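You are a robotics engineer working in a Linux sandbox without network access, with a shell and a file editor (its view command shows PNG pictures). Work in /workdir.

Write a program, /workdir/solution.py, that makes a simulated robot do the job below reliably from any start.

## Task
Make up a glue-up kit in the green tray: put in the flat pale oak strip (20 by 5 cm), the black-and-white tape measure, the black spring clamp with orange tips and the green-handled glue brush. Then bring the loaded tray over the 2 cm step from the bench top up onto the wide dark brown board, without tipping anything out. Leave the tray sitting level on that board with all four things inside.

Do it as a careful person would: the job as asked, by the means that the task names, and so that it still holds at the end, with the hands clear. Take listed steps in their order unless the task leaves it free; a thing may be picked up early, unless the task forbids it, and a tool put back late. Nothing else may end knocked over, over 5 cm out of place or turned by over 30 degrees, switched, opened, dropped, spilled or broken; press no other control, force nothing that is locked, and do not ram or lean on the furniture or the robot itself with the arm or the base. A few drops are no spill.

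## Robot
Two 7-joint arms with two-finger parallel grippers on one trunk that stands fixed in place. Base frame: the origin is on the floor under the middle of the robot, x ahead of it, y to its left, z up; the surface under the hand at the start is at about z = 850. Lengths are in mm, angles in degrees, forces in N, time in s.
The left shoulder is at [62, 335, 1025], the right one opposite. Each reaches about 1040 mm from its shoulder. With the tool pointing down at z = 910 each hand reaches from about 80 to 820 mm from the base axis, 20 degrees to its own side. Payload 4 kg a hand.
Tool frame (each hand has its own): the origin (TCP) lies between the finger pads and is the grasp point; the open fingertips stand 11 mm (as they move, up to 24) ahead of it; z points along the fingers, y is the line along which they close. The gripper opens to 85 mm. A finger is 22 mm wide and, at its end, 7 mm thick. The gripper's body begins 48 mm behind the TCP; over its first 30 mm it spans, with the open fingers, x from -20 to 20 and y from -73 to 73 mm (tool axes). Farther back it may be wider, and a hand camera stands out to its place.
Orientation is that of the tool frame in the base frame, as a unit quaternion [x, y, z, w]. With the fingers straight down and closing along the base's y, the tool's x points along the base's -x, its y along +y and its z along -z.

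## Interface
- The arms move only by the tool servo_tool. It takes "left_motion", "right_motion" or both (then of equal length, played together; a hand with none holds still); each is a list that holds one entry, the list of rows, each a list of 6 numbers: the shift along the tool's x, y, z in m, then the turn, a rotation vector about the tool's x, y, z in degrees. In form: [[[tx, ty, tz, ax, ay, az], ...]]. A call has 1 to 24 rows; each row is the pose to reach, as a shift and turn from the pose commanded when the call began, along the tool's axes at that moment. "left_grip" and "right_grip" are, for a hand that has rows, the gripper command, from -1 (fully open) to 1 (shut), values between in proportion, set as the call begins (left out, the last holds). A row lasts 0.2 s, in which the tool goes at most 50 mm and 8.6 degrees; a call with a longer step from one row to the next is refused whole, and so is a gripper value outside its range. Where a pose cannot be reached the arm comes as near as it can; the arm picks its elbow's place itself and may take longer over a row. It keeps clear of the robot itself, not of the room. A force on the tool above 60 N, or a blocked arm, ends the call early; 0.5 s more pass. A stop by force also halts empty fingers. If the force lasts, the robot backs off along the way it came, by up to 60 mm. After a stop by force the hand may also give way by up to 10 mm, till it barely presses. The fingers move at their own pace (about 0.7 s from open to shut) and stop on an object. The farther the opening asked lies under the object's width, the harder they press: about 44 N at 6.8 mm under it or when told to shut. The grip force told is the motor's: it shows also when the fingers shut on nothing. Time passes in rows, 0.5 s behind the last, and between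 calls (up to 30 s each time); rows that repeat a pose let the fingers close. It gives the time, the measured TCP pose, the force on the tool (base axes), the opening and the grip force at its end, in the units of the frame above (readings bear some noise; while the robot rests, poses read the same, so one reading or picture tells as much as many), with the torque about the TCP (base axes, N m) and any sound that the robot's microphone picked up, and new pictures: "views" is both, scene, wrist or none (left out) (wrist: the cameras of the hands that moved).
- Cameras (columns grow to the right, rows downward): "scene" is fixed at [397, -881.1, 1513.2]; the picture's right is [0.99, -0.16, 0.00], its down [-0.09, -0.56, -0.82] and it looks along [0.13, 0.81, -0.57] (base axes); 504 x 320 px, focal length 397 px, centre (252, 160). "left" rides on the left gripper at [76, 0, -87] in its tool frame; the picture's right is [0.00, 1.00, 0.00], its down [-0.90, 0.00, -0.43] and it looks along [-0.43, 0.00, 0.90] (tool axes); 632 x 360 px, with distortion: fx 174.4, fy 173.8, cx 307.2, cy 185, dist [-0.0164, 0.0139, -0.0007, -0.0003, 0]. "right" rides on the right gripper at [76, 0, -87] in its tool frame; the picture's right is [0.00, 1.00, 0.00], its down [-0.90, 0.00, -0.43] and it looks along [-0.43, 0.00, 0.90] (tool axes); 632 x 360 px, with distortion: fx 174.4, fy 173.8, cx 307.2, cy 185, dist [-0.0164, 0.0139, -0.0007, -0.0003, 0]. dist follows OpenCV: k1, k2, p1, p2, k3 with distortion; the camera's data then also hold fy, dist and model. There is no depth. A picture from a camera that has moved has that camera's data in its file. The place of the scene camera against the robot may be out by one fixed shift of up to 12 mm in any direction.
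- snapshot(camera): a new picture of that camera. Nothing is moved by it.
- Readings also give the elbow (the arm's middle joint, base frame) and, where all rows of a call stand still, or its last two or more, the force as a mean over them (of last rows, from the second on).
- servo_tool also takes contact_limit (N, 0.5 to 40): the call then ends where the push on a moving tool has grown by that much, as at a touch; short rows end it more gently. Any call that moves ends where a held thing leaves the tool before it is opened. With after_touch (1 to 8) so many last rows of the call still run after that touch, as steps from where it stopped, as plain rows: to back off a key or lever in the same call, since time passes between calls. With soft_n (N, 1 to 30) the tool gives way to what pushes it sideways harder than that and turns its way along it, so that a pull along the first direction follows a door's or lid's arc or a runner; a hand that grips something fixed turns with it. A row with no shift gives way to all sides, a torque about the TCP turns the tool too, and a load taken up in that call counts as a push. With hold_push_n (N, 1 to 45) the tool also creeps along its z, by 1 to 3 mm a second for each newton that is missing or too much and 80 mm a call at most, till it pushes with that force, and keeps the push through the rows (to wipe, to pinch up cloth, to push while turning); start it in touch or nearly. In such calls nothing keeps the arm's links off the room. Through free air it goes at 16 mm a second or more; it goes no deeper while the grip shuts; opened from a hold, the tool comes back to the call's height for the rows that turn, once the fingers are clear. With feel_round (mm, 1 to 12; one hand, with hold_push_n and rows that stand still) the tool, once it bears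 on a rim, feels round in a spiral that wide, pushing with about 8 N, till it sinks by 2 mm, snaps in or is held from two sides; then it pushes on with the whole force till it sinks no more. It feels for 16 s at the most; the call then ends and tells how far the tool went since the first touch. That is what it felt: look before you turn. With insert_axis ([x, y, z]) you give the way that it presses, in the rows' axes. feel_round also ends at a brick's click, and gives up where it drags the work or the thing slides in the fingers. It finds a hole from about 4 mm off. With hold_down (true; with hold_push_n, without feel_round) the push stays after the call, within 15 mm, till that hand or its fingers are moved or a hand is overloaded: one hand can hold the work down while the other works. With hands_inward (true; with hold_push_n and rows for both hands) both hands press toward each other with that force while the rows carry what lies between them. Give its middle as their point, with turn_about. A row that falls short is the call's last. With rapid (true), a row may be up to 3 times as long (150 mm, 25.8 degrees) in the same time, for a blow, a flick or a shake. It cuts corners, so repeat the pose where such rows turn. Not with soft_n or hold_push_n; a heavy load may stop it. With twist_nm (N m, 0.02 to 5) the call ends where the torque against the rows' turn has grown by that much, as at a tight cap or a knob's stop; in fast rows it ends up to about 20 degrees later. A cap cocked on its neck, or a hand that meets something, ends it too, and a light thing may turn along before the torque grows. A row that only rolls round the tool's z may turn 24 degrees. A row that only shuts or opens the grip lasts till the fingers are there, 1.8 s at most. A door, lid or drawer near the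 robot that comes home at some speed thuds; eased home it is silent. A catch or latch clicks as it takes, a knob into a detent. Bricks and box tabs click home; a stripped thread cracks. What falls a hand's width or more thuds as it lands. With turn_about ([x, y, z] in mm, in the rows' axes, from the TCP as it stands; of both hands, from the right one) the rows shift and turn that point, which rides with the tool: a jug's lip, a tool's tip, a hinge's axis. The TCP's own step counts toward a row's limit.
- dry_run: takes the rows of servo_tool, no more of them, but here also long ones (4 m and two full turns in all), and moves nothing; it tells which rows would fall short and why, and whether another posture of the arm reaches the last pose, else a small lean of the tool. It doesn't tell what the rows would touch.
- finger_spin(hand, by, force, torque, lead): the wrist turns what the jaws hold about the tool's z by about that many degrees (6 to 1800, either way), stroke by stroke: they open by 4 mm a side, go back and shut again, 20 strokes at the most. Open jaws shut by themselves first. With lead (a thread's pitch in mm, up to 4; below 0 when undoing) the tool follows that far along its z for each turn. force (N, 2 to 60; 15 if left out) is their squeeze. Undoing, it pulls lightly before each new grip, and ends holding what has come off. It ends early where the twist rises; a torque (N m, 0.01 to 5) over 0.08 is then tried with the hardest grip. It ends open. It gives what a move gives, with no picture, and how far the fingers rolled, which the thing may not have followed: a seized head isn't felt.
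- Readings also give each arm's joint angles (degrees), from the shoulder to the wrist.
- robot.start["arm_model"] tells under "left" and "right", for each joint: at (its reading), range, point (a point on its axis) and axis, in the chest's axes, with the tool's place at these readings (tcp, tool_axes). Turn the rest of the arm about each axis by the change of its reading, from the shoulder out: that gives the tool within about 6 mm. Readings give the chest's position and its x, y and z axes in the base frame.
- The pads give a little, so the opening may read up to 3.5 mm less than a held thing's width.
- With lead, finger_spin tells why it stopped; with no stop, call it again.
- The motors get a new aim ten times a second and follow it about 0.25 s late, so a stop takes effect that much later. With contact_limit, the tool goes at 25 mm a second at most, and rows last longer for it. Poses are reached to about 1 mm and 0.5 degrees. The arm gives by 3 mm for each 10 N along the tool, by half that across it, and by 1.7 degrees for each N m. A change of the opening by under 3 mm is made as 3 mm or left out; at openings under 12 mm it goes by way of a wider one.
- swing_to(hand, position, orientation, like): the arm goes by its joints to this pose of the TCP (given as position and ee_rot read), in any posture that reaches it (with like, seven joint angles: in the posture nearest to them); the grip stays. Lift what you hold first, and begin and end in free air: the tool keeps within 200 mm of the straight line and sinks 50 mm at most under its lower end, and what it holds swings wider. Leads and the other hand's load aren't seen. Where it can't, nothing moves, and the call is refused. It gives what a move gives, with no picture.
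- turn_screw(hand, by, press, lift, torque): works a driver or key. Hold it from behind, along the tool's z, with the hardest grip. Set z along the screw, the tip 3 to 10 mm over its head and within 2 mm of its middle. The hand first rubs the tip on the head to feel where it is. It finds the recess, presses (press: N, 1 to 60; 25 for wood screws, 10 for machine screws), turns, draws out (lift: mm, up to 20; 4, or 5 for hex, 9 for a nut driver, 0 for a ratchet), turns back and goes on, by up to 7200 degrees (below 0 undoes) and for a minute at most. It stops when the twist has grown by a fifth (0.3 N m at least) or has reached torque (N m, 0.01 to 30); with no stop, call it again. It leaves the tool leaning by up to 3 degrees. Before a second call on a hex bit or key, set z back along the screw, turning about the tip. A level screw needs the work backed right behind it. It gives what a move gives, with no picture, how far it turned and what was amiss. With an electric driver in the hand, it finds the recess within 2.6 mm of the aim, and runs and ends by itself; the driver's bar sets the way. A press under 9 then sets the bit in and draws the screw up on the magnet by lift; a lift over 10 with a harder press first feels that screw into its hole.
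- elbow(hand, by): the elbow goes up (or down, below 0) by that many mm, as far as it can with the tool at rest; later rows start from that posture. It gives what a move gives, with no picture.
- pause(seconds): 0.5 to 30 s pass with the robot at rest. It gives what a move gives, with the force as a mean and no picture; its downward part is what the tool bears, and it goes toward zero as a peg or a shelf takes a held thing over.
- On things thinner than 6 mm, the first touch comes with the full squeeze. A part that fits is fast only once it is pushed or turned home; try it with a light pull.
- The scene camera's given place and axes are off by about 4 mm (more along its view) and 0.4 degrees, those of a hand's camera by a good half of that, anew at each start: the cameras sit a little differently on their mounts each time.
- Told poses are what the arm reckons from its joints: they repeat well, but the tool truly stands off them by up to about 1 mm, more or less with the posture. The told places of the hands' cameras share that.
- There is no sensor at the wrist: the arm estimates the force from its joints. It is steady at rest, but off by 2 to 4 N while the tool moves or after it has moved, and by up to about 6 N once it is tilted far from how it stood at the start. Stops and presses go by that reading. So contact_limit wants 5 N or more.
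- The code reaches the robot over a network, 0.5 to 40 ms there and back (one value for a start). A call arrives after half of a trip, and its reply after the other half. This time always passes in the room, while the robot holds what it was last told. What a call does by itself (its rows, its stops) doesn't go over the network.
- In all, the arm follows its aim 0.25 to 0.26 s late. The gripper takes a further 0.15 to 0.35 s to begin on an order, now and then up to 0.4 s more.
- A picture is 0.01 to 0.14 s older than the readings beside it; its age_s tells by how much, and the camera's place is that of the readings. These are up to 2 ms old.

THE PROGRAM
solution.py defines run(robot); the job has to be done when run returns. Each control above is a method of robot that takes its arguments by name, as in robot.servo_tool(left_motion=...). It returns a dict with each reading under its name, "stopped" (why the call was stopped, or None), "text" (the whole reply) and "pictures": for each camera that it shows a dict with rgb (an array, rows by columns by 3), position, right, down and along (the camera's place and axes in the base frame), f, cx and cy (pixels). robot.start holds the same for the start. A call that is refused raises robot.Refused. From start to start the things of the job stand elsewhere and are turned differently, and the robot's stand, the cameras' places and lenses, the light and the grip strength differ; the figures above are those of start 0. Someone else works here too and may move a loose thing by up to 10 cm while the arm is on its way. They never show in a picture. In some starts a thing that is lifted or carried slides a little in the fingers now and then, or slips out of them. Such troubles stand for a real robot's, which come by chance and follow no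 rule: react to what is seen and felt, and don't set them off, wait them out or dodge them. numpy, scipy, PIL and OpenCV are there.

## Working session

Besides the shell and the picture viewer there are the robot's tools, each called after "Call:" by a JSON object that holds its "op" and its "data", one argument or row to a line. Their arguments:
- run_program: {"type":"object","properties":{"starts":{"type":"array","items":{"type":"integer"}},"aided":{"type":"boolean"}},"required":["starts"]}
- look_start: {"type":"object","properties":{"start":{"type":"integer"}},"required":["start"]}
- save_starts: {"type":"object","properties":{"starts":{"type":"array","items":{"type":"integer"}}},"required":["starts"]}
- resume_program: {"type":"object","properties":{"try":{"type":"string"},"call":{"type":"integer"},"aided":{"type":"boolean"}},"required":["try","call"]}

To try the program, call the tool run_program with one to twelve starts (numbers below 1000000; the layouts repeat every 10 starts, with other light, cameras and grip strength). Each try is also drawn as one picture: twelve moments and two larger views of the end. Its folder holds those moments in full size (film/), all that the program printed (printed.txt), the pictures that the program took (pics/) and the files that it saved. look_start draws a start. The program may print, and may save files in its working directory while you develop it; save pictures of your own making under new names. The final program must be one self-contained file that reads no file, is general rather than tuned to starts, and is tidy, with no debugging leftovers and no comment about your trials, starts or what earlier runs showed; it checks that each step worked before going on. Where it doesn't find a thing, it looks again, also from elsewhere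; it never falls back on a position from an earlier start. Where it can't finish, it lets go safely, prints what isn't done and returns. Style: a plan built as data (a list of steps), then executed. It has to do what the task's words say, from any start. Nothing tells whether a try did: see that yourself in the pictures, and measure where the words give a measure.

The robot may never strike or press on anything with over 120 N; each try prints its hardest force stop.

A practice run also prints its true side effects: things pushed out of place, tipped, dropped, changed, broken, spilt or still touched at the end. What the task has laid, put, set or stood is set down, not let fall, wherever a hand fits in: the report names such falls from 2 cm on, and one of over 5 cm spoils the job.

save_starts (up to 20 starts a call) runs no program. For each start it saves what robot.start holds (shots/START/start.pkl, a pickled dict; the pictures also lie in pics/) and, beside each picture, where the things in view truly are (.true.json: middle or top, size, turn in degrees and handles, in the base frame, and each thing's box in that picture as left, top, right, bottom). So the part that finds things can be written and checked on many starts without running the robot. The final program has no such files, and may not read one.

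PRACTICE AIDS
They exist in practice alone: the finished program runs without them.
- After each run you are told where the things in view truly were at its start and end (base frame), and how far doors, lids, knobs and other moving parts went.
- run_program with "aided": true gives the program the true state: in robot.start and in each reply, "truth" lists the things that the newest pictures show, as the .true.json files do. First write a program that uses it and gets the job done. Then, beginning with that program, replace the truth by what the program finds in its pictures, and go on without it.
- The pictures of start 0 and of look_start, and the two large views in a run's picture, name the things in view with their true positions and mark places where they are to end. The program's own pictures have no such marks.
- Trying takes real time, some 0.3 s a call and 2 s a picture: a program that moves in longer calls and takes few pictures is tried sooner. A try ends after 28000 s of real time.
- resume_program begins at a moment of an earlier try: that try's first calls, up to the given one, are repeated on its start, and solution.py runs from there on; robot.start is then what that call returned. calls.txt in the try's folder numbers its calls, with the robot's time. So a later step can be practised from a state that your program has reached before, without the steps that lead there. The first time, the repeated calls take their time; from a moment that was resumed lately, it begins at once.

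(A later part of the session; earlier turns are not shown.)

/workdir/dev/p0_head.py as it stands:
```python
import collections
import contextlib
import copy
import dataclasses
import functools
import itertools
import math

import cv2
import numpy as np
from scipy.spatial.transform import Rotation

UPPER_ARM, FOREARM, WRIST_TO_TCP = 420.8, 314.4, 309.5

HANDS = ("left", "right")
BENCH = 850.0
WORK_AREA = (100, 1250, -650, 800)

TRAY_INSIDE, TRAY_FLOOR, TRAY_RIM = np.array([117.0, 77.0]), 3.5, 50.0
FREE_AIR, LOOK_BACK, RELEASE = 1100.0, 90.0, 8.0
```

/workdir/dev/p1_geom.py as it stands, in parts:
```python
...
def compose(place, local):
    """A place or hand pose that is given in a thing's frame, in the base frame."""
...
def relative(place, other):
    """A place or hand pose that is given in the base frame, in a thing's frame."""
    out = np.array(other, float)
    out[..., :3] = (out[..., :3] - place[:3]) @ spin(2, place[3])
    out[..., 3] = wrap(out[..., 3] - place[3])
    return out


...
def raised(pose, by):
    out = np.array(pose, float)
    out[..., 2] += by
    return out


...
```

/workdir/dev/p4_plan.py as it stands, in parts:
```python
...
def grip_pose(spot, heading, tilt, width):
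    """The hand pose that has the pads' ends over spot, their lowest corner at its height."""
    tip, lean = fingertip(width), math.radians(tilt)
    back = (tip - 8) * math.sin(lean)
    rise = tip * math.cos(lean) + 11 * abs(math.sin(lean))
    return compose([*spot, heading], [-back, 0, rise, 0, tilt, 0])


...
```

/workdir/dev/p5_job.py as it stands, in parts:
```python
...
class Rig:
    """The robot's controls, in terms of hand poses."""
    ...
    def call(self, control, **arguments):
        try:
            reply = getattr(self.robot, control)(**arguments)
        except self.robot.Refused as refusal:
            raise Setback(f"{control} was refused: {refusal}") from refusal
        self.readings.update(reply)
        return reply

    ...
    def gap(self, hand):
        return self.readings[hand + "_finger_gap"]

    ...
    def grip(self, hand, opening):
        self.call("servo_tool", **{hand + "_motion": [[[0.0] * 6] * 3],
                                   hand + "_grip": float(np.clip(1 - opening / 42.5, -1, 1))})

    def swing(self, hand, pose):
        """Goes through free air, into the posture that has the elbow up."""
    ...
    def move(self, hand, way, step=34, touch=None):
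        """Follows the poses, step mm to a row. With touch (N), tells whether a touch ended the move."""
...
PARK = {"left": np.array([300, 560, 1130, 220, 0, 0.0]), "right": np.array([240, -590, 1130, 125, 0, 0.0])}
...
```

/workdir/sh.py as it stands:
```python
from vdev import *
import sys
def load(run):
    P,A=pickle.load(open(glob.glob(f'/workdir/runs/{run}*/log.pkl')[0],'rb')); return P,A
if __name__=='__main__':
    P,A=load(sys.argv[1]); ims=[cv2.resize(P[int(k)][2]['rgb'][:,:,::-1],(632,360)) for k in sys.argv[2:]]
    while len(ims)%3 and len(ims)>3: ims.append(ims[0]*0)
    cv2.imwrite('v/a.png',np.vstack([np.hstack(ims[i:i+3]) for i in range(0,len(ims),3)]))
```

Call:
{"op": "run_program", "data": {
  "starts": [50,51,52,53,54,55,56,57,58,59],
  "aided": true
}}

```text
start 50: the program ran to its end; ended at 1160 s after 519 calls; force stops 0; side effects: none; picture: runs/013_start50/film.png
truly, at the start (base frame, mm): oak offcut middle [599.0, 201.0, 859.0], turned 5.0 degrees; green order tray middle [390.0, -154.0, 875.0], turned -1.0 degrees; glue brush middle [444.0, 323.0, 856.0], turned -166.0 degrees; spring clamp middle [299.0, 115.0, 862.0], turned -103.0 degrees; tape measure middle [735.0, -44.0, 883.0], turned 168.0 degrees; short walnut board middle [850.0, -275.0, 861.0], turned -160.0 degrees; pencil middle [430.0, 62.0, 928.0], turned 120.0 degrees; pencil middle [416.0, 39.0, 928.0], turned 180.0 degrees; pencil middle [430.0, 16.0, 928.0], turned -120.0 degrees; pencil middle [458.0, 62.0, 928.0], turned 60.0 degrees; pencil middle [458.0, 16.0, 928.0], turned -60.0 degrees; pencil middle [472.0, 39.0, 928.0], turned 0.0 degrees; pencil cup middle [444.0, 39.0, 893.0], turned 0.0 degrees; g clamp middle [620.0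, 100.0, 863.0], turned 25.0 degrees
truly, at the end (base frame, mm): oak offcut middle [394.0, -217.0, 863.0], turned 179.0 degrees; green order tray middle [393.0, -165.0, 875.0], turned -1.0 degrees; glue brush middle [439.0, 332.0, 858.0], turned -145.0 degrees; spring clamp middle [359.0, -158.0, 866.0], turned 180.0 degrees; tape measure middle [485.0, -146.0, 887.0], turned 89.0 degrees; short walnut board middle [850.0, -275.0, 861.0], turned -160.0 degrees
Setback while trying to put the oak strip in the tray: stopped in row 8 (left hand): the held thing left the tool; the commanded pose is now the measured one
Setback while trying to put the oak strip in the tray: stopped in row 23 (left hand): the held thing left the tool; the commanded pose is now the measured one
Setback while trying to find the things on the bench: not found: strip
Setback while trying to find the things on the bench: not found: strip
Setback while trying to find the things on the bench: not found: strip
Setback while trying to find the things on the bench: not found: strip
Setback while trying to find the things on the bench: not found: strip
Setback while trying to find the things on the bench: not found: strip
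Setback while trying to find the things on the bench: not found: strip
Setback while trying to find the things on the bench: not found: strip
Setback while trying to put the oak strip in the tray: the fingers did not close on the strip as they should
Setback while trying to put the oak strip in the tray: the strip met something above its place
Setback while trying to put the oak strip in the tray: the strip met something above its place
Setback while trying to put the oak strip in the tray: the strip is not between the fingers as planned
Setback while trying to put the tape measure in the tray: stopped in row 7 (right hand): the held thing left the tool; the commanded pose is now the measured one
Setback while trying to put the glue brush in the tray: stopped in row 7 (left hand): the held thing left the tool; the commanded pose is now the measured one
Not done: find the things on the bench
Not done: put the oak strip in the tray
Not done: put the tape measure in the tray
Not done: put the spring clamp in the tray
Not done: put the glue brush in the tray
Not done: bring the tray up onto the board
Not done: take the hands clear and look at the result

start 51: the program ran to its end; ended at 566 s after 314 calls; force stops 0; side effects: none; picture: runs/013_start51/film.png
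truly, at the start (base frame, mm): oak offcut middle [630.0, 277.0, 859.0], turned 5.0 degrees; green order tray middle [577.0, -211.0, 875.0], turned 95.0 degrees; glue brush middle [428.0, 377.0, 856.0], turned -62.0 degrees; spring clamp middle [309.0, 39.0, 862.0], turned -171.0 degrees; tape measure middle [711.0, -17.0, 883.0], turned 33.0 degrees; short walnut board middle [862.0, -70.0, 861.0], turned -85.0 degrees; pencil middle [460.0, 138.0, 928.0], turned 120.0 degrees; pencil middle [446.0, 115.0, 928.0], turned 180.0 degrees; pencil middle [488.0, 138.0, 928.0], turned 60.0 degrees; pencil middle [460.0, 92.0, 928.0], turned -120.0 degrees; pencil middle [502.0, 115.0, 928.0], turned 0.0 degrees; pencil middle [488.0, 92.0, 928.0], turned -60.0 degrees; pencil cup middle [474.0, 115.0, 893.0], turned 0.0 degrees; g clamp middle [650.0, 176.0, 863.0], turned 25.0 degrees
truly, at the end (base frame, mm): oak offcut middle [520.0, -172.0, 863.0], turned -84.0 degrees; green order tray middle [567.0, -154.0, 875.0], turned 96.0 degrees; glue brush middle [528.0, -178.0, 878.0], turned -84.0 degrees; spring clamp middle [570.0, -133.0, 866.0], turned 100.0 degrees; tape measure middle [616.0, -243.0, 887.0], turned 8.0 degrees; short walnut board middle [862.0, -70.0, 861.0], turned -85.0 degrees
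Setback while trying to bring the tray up onto the board: the tray has slipped
Setback while trying to bring the tray up onto the board: the tray has slipped
Setback while trying to bring the tray up onto the board: the tray has slipped
Setback while trying to bring the tray up onto the board: the tray has slipped
Setback while trying to bring the tray up onto the board: the tray has slipped
Setback while trying to bring the tray up onto the board: the tray has slipped
Setback while trying to bring the tray up onto the board: the tray has slipped
Not done: bring the tray up onto the board
Not done: take the hands clear and look at the result

start 52: the program ran to its end; ended at 303 s after 173 calls; force stops 0; side effects: none; picture: runs/013_start52/film.png
truly, at the start (base frame, mm): oak offcut middle [630.0, 96.0, 859.0], turned 5.0 degrees; green order tray middle [616.0, -343.0, 875.0], turned 149.0 degrees; glue brush middle [406.0, 217.0, 856.0], turned 132.0 degrees; spring clamp middle [360.0, -12.0, 862.0], turned -100.0 degrees; tape measure middle [682.0, -138.0, 883.0], turned -158.0 degrees; short walnut board middle [950.0, -155.0, 861.0], turned 89.0 degrees; pencil middle [460.0, -43.0, 928.0], turned 120.0 degrees; pencil middle [446.0, -66.0, 928.0], turned 180.0 degrees; pencil middle [488.0, -43.0, 928.0], turned 60.0 degrees; pencil middle [460.0, -89.0, 928.0], turned -120.0 degrees; pencil middle [502.0, -66.0, 928.0], turned 0.0 degrees; pencil middle [488.0, -89.0, 928.0], turned -60.0 degrees; pencil cup middle [474.0, -66.0, 893.0], turned 0.0 degrees; g clamp middle [650.0, -5.0, 863.0], turned 25.0 degrees
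truly, at the end (base frame, mm): oak offcut middle [1001.0, -160.0, 885.0], turned -91.0 degrees; green order tray middle [949.0, -158.0, 897.0], turned 89.0 degrees; glue brush middle [996.0, -146.0, 900.0], turned 89.0 degrees; spring clamp middle [900.0, -195.0, 888.0], turned 90.0 degrees; tape measure middle [924.0, -81.0, 909.0], turned 179.0 degrees; short walnut board middle [950.0, -155.0, 861.0], turned 89.0 degrees
Setback while trying to put the tape measure in the tray: the tape is not where it was seen
Setback while trying to bring the tray up onto the board: the right hand fell short
Done: the tray stands on the board with all four things in it.

start 53: the program ran to its end; ended at 579 s after 319 calls; force stops 0; side effects: none; picture: runs/013_start53/film.png
truly, at the start (base frame, mm): oak offcut middle [541.0, 443.0, 859.0], turned 102.0 degrees; green order tray middle [527.0, -178.0, 875.0], turned -73.0 degrees; glue brush middle [417.0, 400.0, 856.0], turned 66.0 degrees; spring clamp middle [337.0, 86.0, 862.0], turned 138.0 degrees; tape measure middle [758.0, 30.0, 883.0], turned 88.0 degrees; short walnut board middle [921.0, -41.0, 861.0], turned -101.0 degrees; pencil middle [460.0, 84.0, 928.0], turned -120.0 degrees; pencil middle [446.0, 107.0, 928.0], turned 180.0 degrees; pencil middle [488.0, 84.0, 928.0], turned -60.0 degrees; pencil middle [460.0, 130.0, 928.0], turned 120.0 degrees; pencil middle [502.0, 107.0, 928.0], turned 0.0 degrees; pencil middle [488.0, 130.0, 928.0], turned 60.0 degrees; pencil cup middle [474.0, 107.0, 893.0], turned 0.0 degrees
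truly, at the end (base frame, mm): oak offcut middle [483.0, -243.0, 863.0], turned 113.0 degrees; green order tray middle [534.0, -238.0, 875.0], turned -66.0 degrees; glue brush middle [488.0, -239.0, 878.0], turned -68.0 degrees; spring clamp middle [588.0, -232.0, 866.0], turned -65.0 degrees; tape measure middle [515.0, -138.0, 887.0], turned -156.0 degrees; short walnut board middle [921.0, -41.0, 861.0], turned -101.0 degrees
Setback while trying to bring the tray up onto the board: the tray has slipped
Setback while trying to bring the tray up onto the board: the tray has slipped
Setback while trying to bring the tray up onto the board: the tray has slipped
Setback while trying to bring the tray up onto the board: the tray has slipped
Setback while trying to bring the tray up onto the board: the tray has slipped
Setback while trying to bring the tray up onto the board: the tray has slipped
Setback while trying to bring the tray up onto the board: the tray has slipped
Not done: bring the tray up onto the board
Not done: take the hands clear and look at the result

start 54: the program ran to its end; ended at 590 s after 260 calls; force stops 0; side effects: none; picture: runs/013_start54/film.png
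truly, at the start (base frame, mm): oak offcut middle [572.0, 360.0, 859.0], turned -105.0 degrees; green order tray middle [361.0, -323.0, 875.0], turned 103.0 degrees; glue brush middle [345.0, 199.0, 856.0], turned -179.0 degrees; spring clamp middle [318.0, -47.0, 862.0], turned 164.0 degrees; tape measure middle [532.0, -117.0, 883.0], turned 88.0 degrees; short walnut board middle [843.0, -365.0, 861.0], turned -179.0 degrees; pencil middle [463.0, 12.0, 928.0], turned 120.0 degrees; pencil middle [491.0, 12.0, 928.0], turned 60.0 degrees; pencil middle [449.0, -11.0, 928.0], turned 180.0 degrees; pencil middle [505.0, -11.0, 928.0], turned 0.0 degrees; pencil middle [463.0, -34.0, 928.0], turned -120.0 degrees; pencil middle [491.0, -34.0, 928.0], turned -60.0 degrees; pencil cup middle [477.0, -11.0, 893.0], turned 0.0 degrees; g clamp middle [653.0, 50.0, 863.0], turned 25.0 degrees
truly, at the end (base frame, mm): oak offcut middle [849.0, -409.0, 885.0], turned -179.0 degrees; green order tray middle [845.0, -357.0, 897.0], turned 1.0 degrees; glue brush middle [860.0, -402.0, 900.0], turned 1.0 degrees; spring clamp middle [822.0, -353.0, 888.0], turned 180.0 degrees; tape measure middle [921.0, -340.0, 909.0], turned 92.0 degrees; short walnut board middle [843.0, -365.0, 861.0], turned -179.0 degrees
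Setback while trying to bring the tray up onto the board: the tray has slipped
Setback while trying to put the oak strip in the tray: neither hand can bring the strip to its place
Setback while trying to put the oak strip in the tray: neither hand can bring the strip to its place
Setback while trying to put the oak strip in the tray: neither hand can bring the strip to its place
Setback while trying to put the oak strip in the tray: neither hand can bring the strip to its place
Setback while trying to put the oak strip in the tray: neither hand can bring the strip to its place
Setback while trying to put the oak strip in the tray: neither hand can bring the strip to its place
Not done: put the oak strip in the tray
Not done: put the tape measure in the tray
Not done: put the spring clamp in the tray
Not done: put the glue brush in the tray
Not done: bring the tray up onto the board
Not done: take the hands clear and look at the result

start 55: the program ran to its end; ended at 261 s after 142 calls; force stops 0; side effects: none; picture: runs/013_start55/film.png
truly, at the start (base frame, mm): oak offcut middle [575.0, 372.0, 859.0], turned 90.0 degrees; green order tray middle [381.0, -197.0, 875.0], turned 106.0 degrees; glue brush middle [374.0, 329.0, 856.0], turned -152.0 degrees; spring clamp middle [312.0, 153.0, 862.0], turned 55.0 degrees; tape measure middle [588.0, -70.0, 883.0], turned -127.0 degrees; short walnut board middle [843.0, -208.0, 861.0], turned -105.0 degrees; pencil middle [510.0, 113.0, 928.0], turned 120.0 degrees; pencil middle [496.0, 90.0, 928.0], turned 180.0 degrees; pencil middle [538.0, 113.0, 928.0], turned 60.0 degrees; pencil middle [510.0, 67.0, 928.0], turned -120.0 degrees; pencil middle [552.0, 90.0, 928.0], turned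 0.0 degrees; pencil middle [538.0, 67.0, 928.0], turned -60.0 degrees; pencil cup middle [524.0, 90.0, 893.0], turned 0.0 degrees; g clamp middle [700.0, 150.0, 863.0], turned 25.0 degrees
truly, at the end (base frame, mm): oak offcut middle [898.0, -219.0, 885.0], turned -105.0 degrees; green order tray middle [848.0, -207.0, 897.0], turned -105.0 degrees; glue brush middle [889.0, -220.0, 900.0], turned -105.0 degrees; spring clamp middle [799.0, -227.0, 888.0], turned 78.0 degrees; tape measure middle [847.0, -126.0, 909.0], turned -15.0 degrees; short walnut board middle [843.0, -208.0, 861.0], turned -105.0 degrees
Done: the tray stands on the board with all four things in it.

start 56: the program ran to its end; ended at 268 s after 142 calls; force stops 0; side effects: none; picture: runs/013_start56/film.png
truly, at the start (base frame, mm): oak offcut middle [680.0, 272.0, 859.0], turned 5.0 degrees; green order tray middle [435.0, -234.0, 875.0], turned -117.0 degrees; glue brush middle [382.0, 269.0, 856.0], turned 43.0 degrees; spring clamp middle [265.0, 106.0, 864.0], turned -63.0 degrees; tape measure middle [582.0, -3.0, 883.0], turned 4.0 degrees; short walnut board middle [908.0, -163.0, 861.0], turned 11.0 degrees; pencil middle [510.0, 134.0, 928.0], turned 120.0 degrees; pencil middle [496.0, 111.0, 928.0], turned 180.0 degrees; pencil middle [538.0, 134.0, 928.0], turned 60.0 degrees; pencil middle [510.0, 88.0, 928.0], turned -120.0 degrees; pencil middle [552.0, 111.0, 928.0], turned 0.0 degrees; pencil middle [538.0, 88.0, 928.0], turned -60.0 degrees; pencil cup middle [524.0, 111.0, 893.0], turned 0.0 degrees; g clamp middle [700.0, 172.0, 863.0], turned 25.0 degrees
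truly, at the end (base frame, mm): oak offcut middle [899.0, -108.0, 885.0], turned 10.0 degrees; green order tray middle [910.0, -158.0, 897.0], turned -170.0 degrees; glue brush middle [902.0, -115.0, 900.0], turned -170.0 degrees; spring clamp middle [888.0, -215.0, 888.0], turned -169.0 degrees; tape measure middle [991.0, -173.0, 909.0], turned -80.0 degrees; short walnut board middle [908.0, -163.0, 861.0], turned 11.0 degrees
Done: the tray stands on the board with all four things in it.

start 57: the program ran to its end; ended at 492 s after 292 calls; force stops 0; side effects: none; picture: runs/013_start57/film.png
truly, at the start (base frame, mm): oak offcut middle [630.0, 316.0, 859.0], turned 102.0 degrees; green order tray middle [450.0, -274.0, 875.0], turned 97.0 degrees; glue brush middle [417.0, 321.0, 856.0], turned 148.0 degrees; spring clamp middle [379.0, 107.0, 862.0], turned 33.0 degrees; tape measure middle [654.0, -110.0, 883.0], turned -7.0 degrees; short walnut board middle [888.0, -234.0, 861.0], turned 112.0 degrees; pencil middle [510.0, 27.0, 928.0], turned -120.0 degrees; pencil middle [538.0, 27.0, 928.0], turned -60.0 degrees; pencil middle [496.0, 50.0, 928.0], turned 180.0 degrees; pencil middle [552.0, 50.0, 928.0], turned 0.0 degrees; pencil middle [510.0, 73.0, 928.0], turned 120.0 degrees; pencil middle [538.0, 73.0, 928.0], turned 60.0 degrees; pencil cup middle [524.0, 50.0, 893.0], turned 0.0 degrees
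truly, at the end (base frame, mm): oak offcut middle [390.0, -220.0, 863.0], turned 100.0 degrees; green order tray middle [438.0, -204.0, 875.0], turned 101.0 degrees; glue brush middle [397.0, -224.0, 878.0], turned 98.0 degrees; spring clamp middle [487.0, -182.0, 866.0], turned -83.0 degrees; tape measure middle [485.0, -290.0, 887.0], turned 10.0 degrees; short walnut board middle [888.0, -234.0, 861.0], turned 112.0 degrees
Setback while trying to bring the tray up onto the board: the tray has slipped
Setback while trying to bring the tray up onto the board: the tray has slipped
Setback while trying to bring the tray up onto the board: the tray has slipped
Setback while trying to bring the tray up onto the board: the tray has slipped
Setback while trying to bring the tray up onto the board: the tray has slipped
Setback while trying to bring the tray up onto the board: the tray has slipped
Setback while trying to bring the tray up onto the board: the tray has slipped
Not done: bring the tray up onto the board
Not done: take the hands clear and look at the result

start 58: the program ran to its end; ended at 578 s after 323 calls; force stops 0; side effects: none; picture: runs/013_start58/film.png
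truly, at the start (base frame, mm): oak offcut middle [630.0, 192.0, 859.0], turned 5.0 degrees; green order tray middle [372.0, -146.0, 875.0], turned 92.0 degrees; glue brush middle [494.0, 267.0, 856.0], turned 5.0 degrees; spring clamp middle [347.0, 159.0, 862.0], turned 129.0 degrees; tape measure middle [605.0, -66.0, 883.0], turned 56.0 degrees; short walnut board middle [870.0, -109.0, 861.0], turned 88.0 degrees; pencil middle [460.0, 53.0, 928.0], turned 120.0 degrees; pencil middle [488.0, 53.0, 928.0], turned 60.0 degrees; pencil middle [446.0, 30.0, 928.0], turned 180.0 degrees; pencil middle [502.0, 30.0, 928.0], turned 0.0 degrees; pencil middle [460.0, 7.0, 928.0], turned -120.0 degrees; pencil middle [488.0, 7.0, 928.0], turned -60.0 degrees; pencil cup middle [474.0, 30.0, 893.0], turned 0.0 degrees; g clamp middle [650.0, 91.0, 863.0], turned 25.0 degrees
truly, at the end (base frame, mm): oak offcut middle [425.0, -177.0, 863.0], turned -92.0 degrees; green order tray middle [383.0, -192.0, 875.0], turned 87.0 degrees; glue brush middle [413.0, -175.0, 878.0], turned -94.0 degrees; spring clamp middle [327.0, -218.0, 866.0], turned 87.0 degrees; tape measure middle [367.0, -92.0, 887.0], turned 177.0 degrees; short walnut board middle [870.0, -109.0, 861.0], turned 88.0 degrees
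Setback while trying to put the tape measure in the tray: stopped in row 6 (left hand): the held thing left the tool; the commanded pose is now the measured one
Setback while trying to bring the tray up onto the board: the tray has slipped
Setback while trying to bring the tray up onto the board: the tray has slipped
Setback while trying to bring the tray up onto the board: the tray has slipped
Setback while trying to bring the tray up onto the board: the tray has slipped
Setback while trying to bring the tray up onto the board: the tray has slipped
Setback while trying to bring the tray up onto the board: the tray has slipped
Setback while trying to bring the tray up onto the board: the tray has slipped
Not done: bring the tray up onto the board
Not done: take the hands clear and look at the result

start 59: the program ran to its end; ended at 790 s after 363 calls; force stops 0; side effects: none; picture: runs/013_start59/film.png
truly, at the start (base frame, mm): oak offcut middle [630.0, 190.0, 859.0], turned 5.0 degrees; green order tray middle [398.0, -217.0, 875.0], turned 27.0 degrees; glue brush middle [330.0, 322.0, 856.0], turned 179.0 degrees; spring clamp middle [265.0, 159.0, 862.0], turned 52.0 degrees; tape measure middle [624.0, -62.0, 883.0], turned 30.0 degrees; short walnut board middle [812.0, -288.0, 861.0], turned -150.0 degrees; pencil middle [460.0, 52.0, 928.0], turned 120.0 degrees; pencil middle [446.0, 29.0, 928.0], turned 180.0 degrees; pencil middle [488.0, 52.0, 928.0], turned 60.0 degrees; pencil middle [460.0, 6.0, 928.0], turned -120.0 degrees; pencil middle [502.0, 29.0, 928.0], turned 0.0 degrees; pencil middle [488.0, 6.0, 928.0], turned -60.0 degrees; pencil cup middle [474.0, 29.0, 893.0], turned 0.0 degrees
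truly, at the end (base frame, mm): oak offcut middle [845.0, -334.0, 885.0], turned -150.0 degrees; green order tray middle [819.0, -290.0, 897.0], turned -150.0 degrees; glue brush middle [838.0, -331.0, 900.0], turned -150.0 degrees; spring clamp middle [830.0, -275.0, 888.0], turned -151.0 degrees; tape measure middle [725.0, -316.0, 909.0], turned 120.0 degrees; short walnut board middle [812.0, -288.0, 861.0], turned -150.0 degrees
Setback while trying to bring the tray up onto the board: the tray has slipped
Setback while trying to bring the tray up onto the board: the tray has slipped
Setback while trying to bring the tray up onto the board: the tray has slipped
Setback while trying to bring the tray up onto the board: the tray has slipped
Setback while trying to bring the tray up onto the board: the tray has slipped
Setback while trying to bring the tray up onto the board: the tray has slipped
Done: the tray stands on the board with all four things in it.
```

```bash
cd /workdir; for s in 51 52 53 54 55 56 57 58 59; do echo "== $s"; grep -A22 "^GRASP tray" runs/013_start$s/dev.txt | grep -E "^GRASP|inhand|SETBACK" | head -3 | sed -E 's/ J [-0-9.,]+//; s/#[0-9]+ t[0-9.]+ servo//' | cut -c1-140; done
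```

```text
== 51
GRASP tray left grip 118,9.4,47,90,-35,0.0 open 25.0 goal 863,-68,872,95 
   l 550,-92,943,-174,-35,-0.1 m38 gap 7.6 F 0.0,0.7,-4.9    inhand 4.5,0.9,-46,0.3 tilt 11 
SETBACK in grasp the tray has slipped
== 52
GRASP tray right grip -118,20,47,90,-35,0.0 open 25.0 goal 951,-157,872,88 
   r 712,-417,943,-122,-35,0.8 m47 gap 4.4 F 0.5,1.2,-8.0    inhand -1.6,-0.7,-18,-0.3 tilt 4 
   r 926,-275,932,178,-33,-0.4 m8 gap 4.0 F 0.6,-0.2,-5.8    inhand -0.1,0.8,-13,-0.3 tilt 3 
== 53
GRASP tray right grip -118,9.4,47,90,-35,0.0 open 25.0 goal 922,-38,872,80 
   r 549,-298,943,-161,-35,0.9 m3 gap 7.6 F -0.6,-1.4,-4.4    inhand -3.7,-0.6,-46,-0.9 tilt 11 
SETBACK in grasp the tray has slipped
== 54
GRASP tray right grip -118,0.0,45,90,0.0,0.0 open 25.0 goal 845,-358,872,1.0 
   r 394,-439,942,-168,0.1,0.6 m42 gap 4.8 F 0.0,-1.5,-5.2    inhand -1.2,1.1,-22,0.2 tilt 5 
   r 560,-400,940,142,0.9,0.1 m48 gap 5.2 F -1.8,1.3,-6.1    inhand -1.2,1.8,-25,0.4 tilt 6 
== 55
GRASP tray right grip 6.9,-78,48,0.0,-25,0.0 open 25.0 goal 845,-207,872,254 
   r 451,-170,945,105,-24,-0.7 m41 gap 3.1 F -0.6,-0.8,-7.3    inhand -1.5,-0.5,-5.9,1.0 tilt 2 
   r 609,-181,943,180,-24,0.2 m22 gap 3.1 F 0.3,-1.9,-5.8    inhand -0.0,-0.4,-13,0.1 tilt 4 
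== 56
GRASP tray right grip -9.4,-78,54,180,-35,0.0 open 25.0 goal 908,-160,872,11 
   r 495,-273,951,-115,-34,0.6 m38 gap 3.3 F -3.1,-1.7,-7.4    inhand 0.3,-0.4,-8.4,-0.6 tilt 2 
   r 706,-257,948,-143,-34,-0.8 m26 gap 3.7 F -2.6,-0.1,-6.9    inhand -0.7,-0.6,-6.3,-0.1 tilt 2 
== 57
GRASP tray right grip 118,6.9,55,90,-25,0.0 open 25.0 goal 890,-234,872,112 
   r 422,-156,951,-173,-25,-0.9 m15 gap 6.5 F -0.8,0.4,-4.9    inhand 5.4,-2.1,-46,0.9 tilt 11 
SETBACK in grasp the tray has slipped
== 58
GRASP tray right grip -118,-30,47,90,35,0.0 open 15.0 goal 872,-111,872,268 
   r 407,-264,944,-180,35,0.9 m19 gap 6.7 F 2.0,-0.6,-4.7    inhand -3.5,-3.1,-40,0.7 tilt 9 
SETBACK in grasp the tray has slipped
== 59
GRASP tray right grip -118,0.0,52,90,0.0,0.0 open 25.0 goal 813,-289,872,30 
   r 290,-268,949,117,-0.2,0.7 m42 gap 6.5 F 0.2,0.3,-7.1    inhand -5.2,2.1,-46,-0.3 tilt 11 
SETBACK in grasp the tray has slipped
```

```bash
cd /workdir; python3 - <<'E'
from sh import *
for s in range(50,60):
    P,A=load(f'013_start{s}'); F={h:sorted({round(r[h+'_gripper_force']) for n,c,p,r,T,th,held,sh in P if held and c==h}) for h in HANDS}
    tq=[(np.round(r[c+'_wrist_torque'],2).tolist(),round(r[c+'_finger_gap'],1)) for n,c,p,r,T,th,held,sh in P if held and held[0]=='tray' and c!='scene']
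    print(s,F,tq,{k:np.round(v,1).tolist() for k,v in P[-1][7].items()})
E
for s in 52 54 59; do echo "== $s"; grep -A16 "^GRASP tray" runs/013_start$s/dev.txt | grep -E "^GRASP|inhand|SETBACK" | tail -8| sed -E 's/ J [-0-9.,]+//; s/#[0-9]+ t[0-9.]+ servo//' | cut -c1-140; done
```

```text
50 {'left': [41, 42], 'right': [39]} [] {'scene': [5.5, -7.4, 0.0], 'left': [1.3, 1.0, 3.7], 'right': [-3.6, -2.0, 2.7]}
51 {'left': [24], 'right': [23, 24]} [] {'scene': [0.0, 1.3, 0.0], 'left': [0.0, 0.6, 3.7], 'right': [0.7, -3.7, 1.7]}
52 {'left': [], 'right': [36]} [] {'scene': [7.7, 6.0, 0.0], 'left': [-1.3, 0.3, 1.7], 'right': [0.3, -2.0, 0.7]}
53 {'left': [24, 25], 'right': [24]} [] {'scene': [0.3, -1.6, 0.0], 'left': [0.0, 2.4, -0.9], 'right': [4.0, 1.3, 2.3]}
54 {'left': [33, 34], 'right': [34]} [] {'scene': [13.1, -26.8, 0.0], 'left': [0.0, 0.0, -4.7], 'right': [-3.0, 3.0, 4.3]}
55 {'left': [34], 'right': [29, 34]} [([-0.33, 0.54, -0.05], 3.1)] {'scene': [11.8, -2.1, 0.0], 'left': [1.0, 0.0, -1.3], 'right': [0.3, 0.0, -4.0]}
56 {'left': [34, 35], 'right': [31, 35, 36]} [([-0.5, -0.15, 0.15], 3.7)] {'scene': [-1.3, 20.0, 0.0], 'left': [-1.3, 1.7, 5.3], 'right': [3.7, -0.7, -7.0]}
57 {'left': [21, 22], 'right': [21, 22]} [] {'scene': [0.3, -0.8, 0.0], 'left': [0.0, 0.7, 1.7], 'right': [-0.3, -2.0, 0.0]}
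58 {'left': [28, 29, 30], 'right': [30]} [] {'scene': [10.0, -17.1, 0.0], 'left': [1.0, -1.3, 2.7], 'right': [-1.6, 0.3, 1.0]}
59 {'left': [38, 39, 40], 'right': [35, 38]} [([0.55, -0.09, 0.2], 3.2)] {'scene': [11.3, -16.8, 0.0], 'left': [0.4, 1.0, -2.4], 'right': [-1.0, -0.7, 0.0]}
== 52
GRASP tray right grip -118,20,47,90,-35,0.0 open 25.0 goal 951,-157,872,88 
   r 712,-417,943,-122,-35,0.8 m47 gap 4.4 F 0.5,1.2,-8.0    inhand -1.6,-0.7,-18,-0.3 tilt 4 
   r 926,-275,932,178,-33,-0.4 m8 gap 4.0 F 0.6,-0.2,-5.8    inhand -0.1,0.8,-13,-0.3 tilt 3 
   r 926,-275,927,179,-35,-0.1 m21 gap 3.6 F 0.2,0.0,-6.0    inhand -0.9,-0.9,-8.0,0.3 tilt 2 
SETBACK in carry the right hand fell short
   r 924,-276,933,179,-34,-0.0 m17 gap 4.0 F 0.9,-1.3,-5.4  STOP stopped in row 2 (right hand): the arm w  inhand -0.8,-0.4,-14,0.3 tilt 3 
   r 925,-276,920,178,-35,-1.1 m25 gap 3.2 F 0.0,0.6,-2.7 limit STOP stopped in row 4 (right hand): the force  inhand 0.2,0.1,-0.4,0.9 tilt 
== 54
GRASP tray right grip -118,0.0,45,90,0.0,0.0 open 25.0 goal 845,-358,872,1.0 
   r 394,-439,942,-168,0.1,0.6 m42 gap 4.8 F 0.0,-1.5,-5.2    inhand -1.2,1.1,-22,0.2 tilt 5 
   r 560,-400,940,142,0.9,0.1 m48 gap 5.2 F -1.8,1.3,-6.1    inhand -1.2,1.8,-25,0.4 tilt 6 
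   r 726,-360,942,91,0.1,-0.2 m25 gap 4.8 F 0.9,-0.8,-6.4    inhand -1.4,0.8,-21,0.4 tilt 5 
   r 729,-361,942,91,-0.1,-0.2 m25 gap 5.2 F -1.5,0.5,-6.7    inhand -1.1,1.4,-21,-0.1 tilt 5 
SETBACK in carry the tray has slipped
== 59
   r 255,-285,949,-62,0.0,-1.2 m42 gap 6.5 F -0.6,0.5,-5.5    inhand -5.5,1.2,-47,-0.2 tilt 12 
SETBACK in grasp the tray has slipped
GRASP tray right grip 4.2,-78,54,180,15,0.0 open 25.0 goal 813,-289,872,210 
   r 393,-299,950,-153,15,0.7 m43 gap 3.2 F -0.4,-0.7,-7.6    inhand -1.9,-0.9,-6.7,0.6 tilt 2 
   r 522,-273,949,147,16,0.2 m33 gap 3.2 F -1.3,-1.3,-5.7    inhand -1.5,-0.5,-6.9,0.7 tilt 2 
   r 649,-247,952,87,15,-0.1 m40 gap 3.2 F -1.2,0.1,-6.7    inhand -2.1,-0.8,-5.7,0.1 tilt 2 
   r 772,-224,951,29,15,-0.4 m10 gap 3.2 F -0.2,-0.6,-6.6    inhand -1.6,-0.1,-3.4,0.8 tilt 1 
   r 775,-225,950,30,15,0.1 m11 gap 3.2 F -0.5,-0.3,-6.0    inhand -1.7,-1.1,-5.7,0.4 tilt 2 
```

```bash
cd /workdir; grep -n -B8 -A2 "^APPROACH tray" runs/013_start57/dev.txt | head -12 | cut -c1-130; sed -n '115,120p' runs/013_start57/calls.txt | cut -c1-100
cat > dev/e9.py <<'E'

def run(robot):
    try: start=dict(robot.start); start.setdefault('chest position',[0,0,1025]); robot.start=start
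    except Exception as e: print(e)
    rig=Rig(robot)
    def truth():
        T={t['name']:t for t in rig.call('snapshot',camera='scene')['truth']}
        T.update({t['name']:t for t in rig.call('snapshot',camera='right')['truth']}); return T
    for h in ('left',): 
        p=rig.pose(h); rig.move(h,[raised(p,max(1100-p[2],1))]); rig.swing(h,PARK[h])
    h='right'; T=truth()
    def place(n): t=T[n]; return np.array([*t['centre'][:2],t['foot_top_z'][0],t['yaw']],float)
    tray=place('green order tray')
    for n in ('oak offcut','tape measure','spring clamp','glue brush'):
        if n in T: print(n,np.round(relative(tray,place(n))))
    side=-np.sign(relative(tray,place('oak offcut'))[1]); first=True
    for s,u,z,tilt in TRIALS:
        T=truth(); tray=place('green order tray')
        pose=compose(tray,grip_pose([u,s*side*78.5,z],0,tilt,3))
        if first: rig.swing(h,raised(pose,1100-pose[2])); first=False
        rig.grip(h,14); rig.move(h,[raised(pose,70)]); rig.move(h,[pose],8,touch=10); short=rig.pose(h)[2]-pose[2]
        rig.grip(h,0); g0=rig.gap(h); p0=rig.pose(h); f0=np.array(rig.readings[h+'_contact_force'])
        rig.move(h,[raised(p0,50)],12); rig.call('pause',seconds=2); T=truth(); t=T['green order tray']
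        print(s,u,z,tilt,'short',round(short,1),'gap',g0,rig.gap(h),'force',rig.readings[h+'_gripper_force'],'sag',round(rig.pose(h)[2]-p0[2]-(t['centre'][2]-875)),'tilt',t['tilt'],'roll',round(rig.pose(h)[5],1),rig.readings[h+'_contact_force'],rig.readings[h+'_wrist_torque'])
        rig.move(h,[p0],6); rig.grip(h,14); rig.move(h,[raised(p0,70)])
TRIALS=[(1,0,28,0),(1,0,21,0),(1,0,15,0),(1,0,11,0),(1,0,21,-25),(1,0,12,-25),(1,0,8,-35),(-1,0,25,0),(1,-30,15,0)]
E
cat dev/p0_head.py dev/p1_geom.py dev/p2_view.py dev/p3_find.py dev/p4_plan.py dev/p5_job.py dev/e9.py > solution.py
```

```text
164-LOOK_AGAIN left brush
165-  #113 snap left pic37
166-  #114 snap scene pic38
167-    locate tray ok 0 at 442,-277,850,98 q0.73 s1.7 moved 1 err -2.8,1.4,0.0,-0.5
168-    locate brush ok 0 at 395,-282,872,98 q0.72 s2.0 moved 4 err -3.6,1.6,-0.5,0.5
169-    locate strip ok 0 at 390,-280,854,98 q0.72 s1.8 moved 1 err -2.1,1.2,-0.5,0.0
170-    locate tape ok 0 at 483,-348,854,192 q0.54 s2.0 moved 2 err -0.2,-3.8,-0.5,5.3
171-    locate clamp ok 0 at 469,-252,854,278 q0.36 s1.7 moved 6 err 2.6,0.1,0.5,0.6
172:APPROACH tray
173-  #115 t206.4 servo l 383,-249,1100,98,-15,0.3 m26 gap 24.0 F -1.2,-1.6,-1.8 J 61,9.5,-14,88,27     
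174-  #116 t211.8 swing l 300,561,1130,-140,-0.3,0.1 m25 gap 24.0 F 0.8,-2.7,0.1 J -40,4.6,-0.3,89,4.6     
--
115 206.4 s servo_tool
116 211.8 s swing_to
117 215.0 s swing_to
118 216.8 s servo_tool
119 218.1 s servo_tool
120 218.2 s snapshot
```

Call:
{"op": "resume_program", "data": {
  "try": "runs/013_start57",
  "call": 116,
  "aided": true
}}

```text
start 57: the program ran to its end; ended at 366 s after 122 calls; force stops 0; side effects: none; picture: runs/014_start57/film.png
truly, at the start (base frame, mm): oak offcut middle [630.0, 316.0, 859.0], turned 102.0 degrees; green order tray middle [450.0, -274.0, 875.0], turned 97.0 degrees; glue brush middle [417.0, 321.0, 856.0], turned 148.0 degrees; spring clamp middle [379.0, 107.0, 862.0], turned 33.0 degrees; tape measure middle [654.0, -110.0, 883.0], turned -7.0 degrees; short walnut board middle [888.0, -234.0, 861.0], turned 112.0 degrees; pencil middle [510.0, 27.0, 928.0], turned -120.0 degrees; pencil middle [538.0, 27.0, 928.0], turned -60.0 degrees; pencil middle [496.0, 50.0, 928.0], turned 180.0 degrees; pencil middle [552.0, 50.0, 928.0], turned 0.0 degrees; pencil middle [510.0, 73.0, 928.0], turned 120.0 degrees; pencil middle [538.0, 73.0, 928.0], turned 60.0 degrees; pencil cup middle [524.0, 50.0, 893.0], turned 0.0 degrees
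truly, at the end (base frame, mm): oak offcut middle [389.0, -283.0, 863.0], turned 98.0 degrees; green order tray middle [440.0, -279.0, 875.0], turned 98.0 degrees; glue brush middle [396.0, -284.0, 878.0], turned 98.0 degrees; spring clamp middle [488.0, -251.0, 866.0], turned -82.0 degrees; tape measure middle [481.0, -348.0, 887.0], turned 7.0 degrees; short walnut board middle [888.0, -234.0, 861.0], turned 112.0 degrees; pencil middle [510.0, 27.0, 928.0], turned -120.0 degrees; pencil middle [538.0, 27.0, 928.0], turned -60.0 degrees; pencil middle [496.0, 50.0, 928.0], turned 180.0 degrees; pencil middle [552.0, 50.0, 928.0], turned 0.0 degrees; pencil cup middle [524.0, 50.0, 893.0], turned 0.0 degrees; pencil middle [510.0, 73.0, 928.0], turned 120.0 degrees; pencil middle [538.0, 73.0, 928.0], turned 60.0 degrees
oak offcut [ 3. 52.  4.  0.]
tape measure [-75. -31.   4. -91.]
spring clamp [ 20. -50.   3. 179.]
glue brush [ 1. 45. 22.  0.]
1 0 28 0 short -0.4 gap 3.1 5.2 force 20.0 sag 11 tilt 8 roll -0.7 [0.3, -0.7, -8.0] [0.39, -0.36, -0.02]
1 0 21 0 short 0.6 gap 2.9 3.6 force 17.6 sag 3 tilt 2 roll -0.4 [0.9, -0.2, -6.1] [0.23, -0.33, -0.05]
1 0 15 0 short -0.1 gap 3.1 3.1 force 17.9 sag 1 tilt 1 roll 0.0 [1.1, -0.3, -7.0] [0.27, -0.16, 0.04]
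1 0 11 0 short -0.0 gap 3.1 3.1 force 17.7 sag 2 tilt 1 roll -0.1 [-0.7, -0.1, -7.0] [0.22, -0.51, -0.18]
1 0 21 -25 short -1.0 gap 2.9 3.6 force 17.7 sag 3 tilt 2 roll -0.1 [-0.2, 2.0, -7.1] [-0.09, -0.41, 0.01]
1 0 12 -25 short -0.2 gap 2.9 3.1 force 17.3 sag 2 tilt 1 roll -0.1 [0.2, 1.4, -7.3] [0.06, -0.49, -0.17]
1 0 8 -35 short -0.8 gap 2.9 3.1 force 18.1 sag 1 tilt 1 roll -0.1 [0.9, 2.1, -7.5] [0.12, -0.33, -0.1]
-1 0 25 0 short -0.1 gap 3.1 5.5 force 20.4 sag 10 tilt 7 roll 0.1 [-0.1, 0.1, -5.7] [0.28, 0.41, 0.01]
1 -30 15 0 short 0.5 gap 2.9 3.1 force 17.2 sag 1 tilt 1 roll -0.2 [-0.3, -0.1, -5.7] [0.12, -0.55, 0.02]
```

```bash
cd /workdir; grep -n -E "^GRASP|^CARRY|^SET_D|SETBACK|left the tool|inhand|locate strip" runs/013_start50/dev.txt | head -62 | sed -E 's/ J [-0-9.,]+//; s/ t[0-9.]+ servo//; s/ F [-0-9.,]+//; s/STOP stopped in row//' | cut -c1-135
```

```text
16:    locate strip ok 0 at 599,204,850,5.8 q0.56 s4.6 err 0.1,2.6,0.0,0.8
26:    locate strip ok 0 at 599,202,850,5.1 q0.64 s1.9 moved 2 err -0.0,0.9,0.0,0.1
27:GRASP strip left grip 0.0,0.0,24,180,0.0,0.0 open 62.0 goal 391,-114,854,-0.9 
32:    locate strip ok 0 at 599,201,850,5.1 q0.66 s1.4 moved 1 err -0.1,0.1,0.0,0.1
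34:  #22 l 598,202,957,-175,0.1,-0.2 m41 gap 36.9   8 (left hand): the held t  inhand 1.1,5.9,-83,0.2 tilt 0 
35:SETBACK in grasp stopped in row 8 (left hand): the held thing left the tool; the commanded pose is now the measured one
54:    locate strip ok 0 at 599,210,850,-355 q0.59 s4.1 moved 8 err 0.6,1.8,0.0,0.3
64:    locate strip ok 0 at 599,209,850,-355 q0.63 s1.9 moved 1 err -0.3,1.0,0.0,0.3
65:GRASP strip left grip 0.0,0.0,24,180,0.0,0.0 open 72.0 goal 395,-114,854,-0.9 
70:    locate strip ok 0 at 599,208,850,-355 q0.65 s1.5 moved 1 err 0.1,-0.3,0.0,0.3
72:  #47 l 599,209,966,-175,-0.0,-0.1 m40 gap 50.1    inhand 0.3,-0.1,0.5,-0.4 tilt 0 
73:CARRY strip left grip 0.0,0.0,24,180,0.0,0.0 open 72.0 goal 395,-114,854,-0.9 
74:  #48 l 284,22,964,83,0.2,0.0 m48 gap 37.5   23 (left hand): the held   inhand 2.7,4.4,-67,-8.9 tilt 8 
75:SETBACK in carry stopped in row 23 (left hand): the held thing left the tool; the commanded pose is now the measured one
94:    locate strip MISSED 0 at 284,22,850,-97 q0.00 s0.0 moved 0 err -1.7,-5.7,-23,8.9
112:    locate strip MISSED 0 at 284,22,850,-97 q0.00 s0.0 moved 0 err -1.7,-5.7,-23,8.9
131:    locate strip MISSED 0 at 284,22,850,-97 q0.00 s0.0 moved 0 err -1.7,-5.7,-23,8.9
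149:    locate strip MISSED 0 at 284,22,850,-97 q0.00 s0.0 moved 0 err -1.7,-5.7,-23,8.9
168:    locate strip MISSED 0 at 284,22,850,-97 q0.00 s0.0 moved 0 err -1.7,-5.7,-23,8.9
186:    locate strip MISSED 0 at 284,22,850,-97 q0.00 s0.0 moved 0 err -1.7,-5.7,-23,8.9
205:    locate strip MISSED 0 at 284,22,850,-97 q0.00 s0.0 moved 0 err -1.7,-5.7,-23,8.9
223:    locate strip MISSED 0 at 284,22,850,-97 q0.00 s0.0 moved 0 err -1.7,-5.7,-23,8.9
242:    locate strip MISSED 0 at 284,22,850,-97 q0.00 s0.0 moved 0 err -1.7,-5.7,-23,8.9
260:    locate strip MISSED 0 at 284,22,850,-97 q0.00 s0.0 moved 0 err -1.7,-5.7,-23,8.9
279:    locate strip MISSED 0 at 284,22,850,-97 q0.00 s0.0 moved 0 err -1.7,-5.7,-23,8.9
297:    locate strip MISSED 0 at 284,22,850,-97 q0.00 s0.0 moved 0 err -1.7,-5.7,-23,8.9
316:    locate strip MISSED 0 at 284,22,850,-97 q0.00 s0.0 moved 0 err -1.7,-5.7,-23,8.9
334:    locate strip MISSED 0 at 284,22,850,-97 q0.00 s0.0 moved 0 err -1.7,-5.7,-23,8.9
353:    locate strip MISSED 0 at 284,22,850,-97 q0.00 s0.0 moved 0 err -1.7,-5.7,-23,8.9
371:    locate strip MISSED 0 at 284,22,850,-97 q0.00 s0.0 moved 0 err -1.7,-5.7,-23,8.9
390:    locate strip MISSED 0 at 284,22,850,-97 q0.00 s0.0 moved 0 err -1.7,-5.7,-23,8.9
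408:    locate strip ok 0 at 286,20,850,73 q0.29 s3.9 moved 3 err -0.1,-3.2,-23,-0.6
418:    locate strip MISSED 0 at 286,20,850,73 q0.29 s3.9 moved 0 err -0.1,-3.2,-23,-0.6
419:    locate strip ok 0 at 416,-245,850,0.0 q0.44 s1.0 moved 295 err 219,195,-23,-74 BAD
427:    locate strip ok 0 at 414,-236,850,-0.7 q0.30 s1.7 moved 9 err 211,190,-23,-75 BAD
428:GRASP strip right grip 0.0,0.0,24,180,0.0,0.0 open 72.0 goal 394,-194,854,-0.8 
433:    locate strip MISSED 0 at 414,-236,850,-0.7 q0.30 s1.7 moved 0 err 211,190,-23,-75
435:SETBACK in grasp the fingers did not close on the strip as they should
454:    locate strip ok 0 at 294,24,850,59 q0.60 s2.6 moved 286 err -1.7,-0.0,0.0,-0.4
464:    locate strip ok 0 at 293,24,850,59 q0.65 s1.9 moved 1 err -1.1,-1.0,0.0,-0.2
465:GRASP strip left grip -15,0.0,24,180,0.0,0.0 open 72.0 goal 400,-113,854,180 
470:    locate strip ok 0 at 294,25,850,59 q0.65 s1.3 moved 2 err -3.3,-0.8,0.0,-0.4
472:  #291 l 284,10,965,-121,0.2,0.1 m48 gap 50.1    inhand -0.2,-0.4,0.3,0.2 tilt 0 
473:CARRY strip left grip -15,0.0,24,180,0.0,0.0 open 72.0 goal 400,-113,854,180 
474:  #292 l 372,-152,964,139,0.1,-0.1 m38 gap 50.1    inhand -0.3,-0.3,-9.8,-0.0 tilt 3 
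475:  #293 l 415,-113,966,-0.5,0.1,0.5 m37 gap 50.1    inhand -0.8,-0.3,-16,0.5 tilt 5 
479:SET_DOWN strip left grip -15,0.0,24,180,0.0,0.0 open 72.0 goal 395,-114,854,180 
480:  #296 l 410,-114,965,-0.3,-0.2,-0.2 m37 gap 50.1    inhand -0.6,-0.0,-16,0.3 tilt 5 
481:  #297 l 410,-114,915,-0.3,-0.2,-0.1 m37 gap 50.1 limit  12 (left hand): the force  inhand -0.6,0.3,-16,0.3 tilt 5 
482:  #298 l 410,-114,915,-0.3,0.0,-0.1 m37 gap 50.1 limit  3 (left hand): the force   inhand -0.6,0.2,-16,0.3 tilt 5 
483:SETBACK in set_down the strip met something above its place
485:  #299 l 410,-114,965,-0.3,0.0,-0.1 m37 gap 50.1    inhand -0.9,-0.6,-17,0.3 tilt 5 
486:CARRY strip left grip -15,0.0,24,180,0.0,0.0 open 72.0 goal 493,198,850,210 RELAY
487:  #300 l 271,46,967,64,-0.1,-0.1 m47 gap 50.1    inhand -1.1,-0.0,-24,-0.0 tilt 7 
488:  #301 l 506,206,965,30,-0.0,0.0 m32 gap 50.1    inhand -1.2,-0.4,-31,-0.2 tilt 10 
489:SET_DOWN strip left grip -15,0.0,24,180,0.0,0.0 open 72.0 goal 493,198,850,210 RELAY
490:  #302 l 506,205,966,30,0.1,-0.0 m32 gap 50.1    inhand -1.4,-0.6,-31,-0.2 tilt 10 
491:  #303 l 505,206,903,30,-0.4,-0.0 m31 gap 50.1 limit  15 (left hand): the force  inhand -1.0,-0.4,-25,0.3 tilt 7 
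492:  #304 l 506,205,887,30,-0.1,-0.2 m31 gap 50.1 limit  6 (left hand): the force   inhand -0.2,-0.1,-12,0.3 tilt 0 
493:  #305 l 506,205,888,30,-0.1,-0.2 m31 gap 58.5    inhand -0.0,-0.3,-13,-0.1 tilt 0 
513:    locate strip ok 0 at 494,200,850,210 q0.53 s3.9 moved 2 err 1.4,1.3,0.0,0.0
523:    locate strip ok 0 at 492,198,850,210 q0.64 s1.9 moved 2 err -0.7,1.0,0.0,0.0
```

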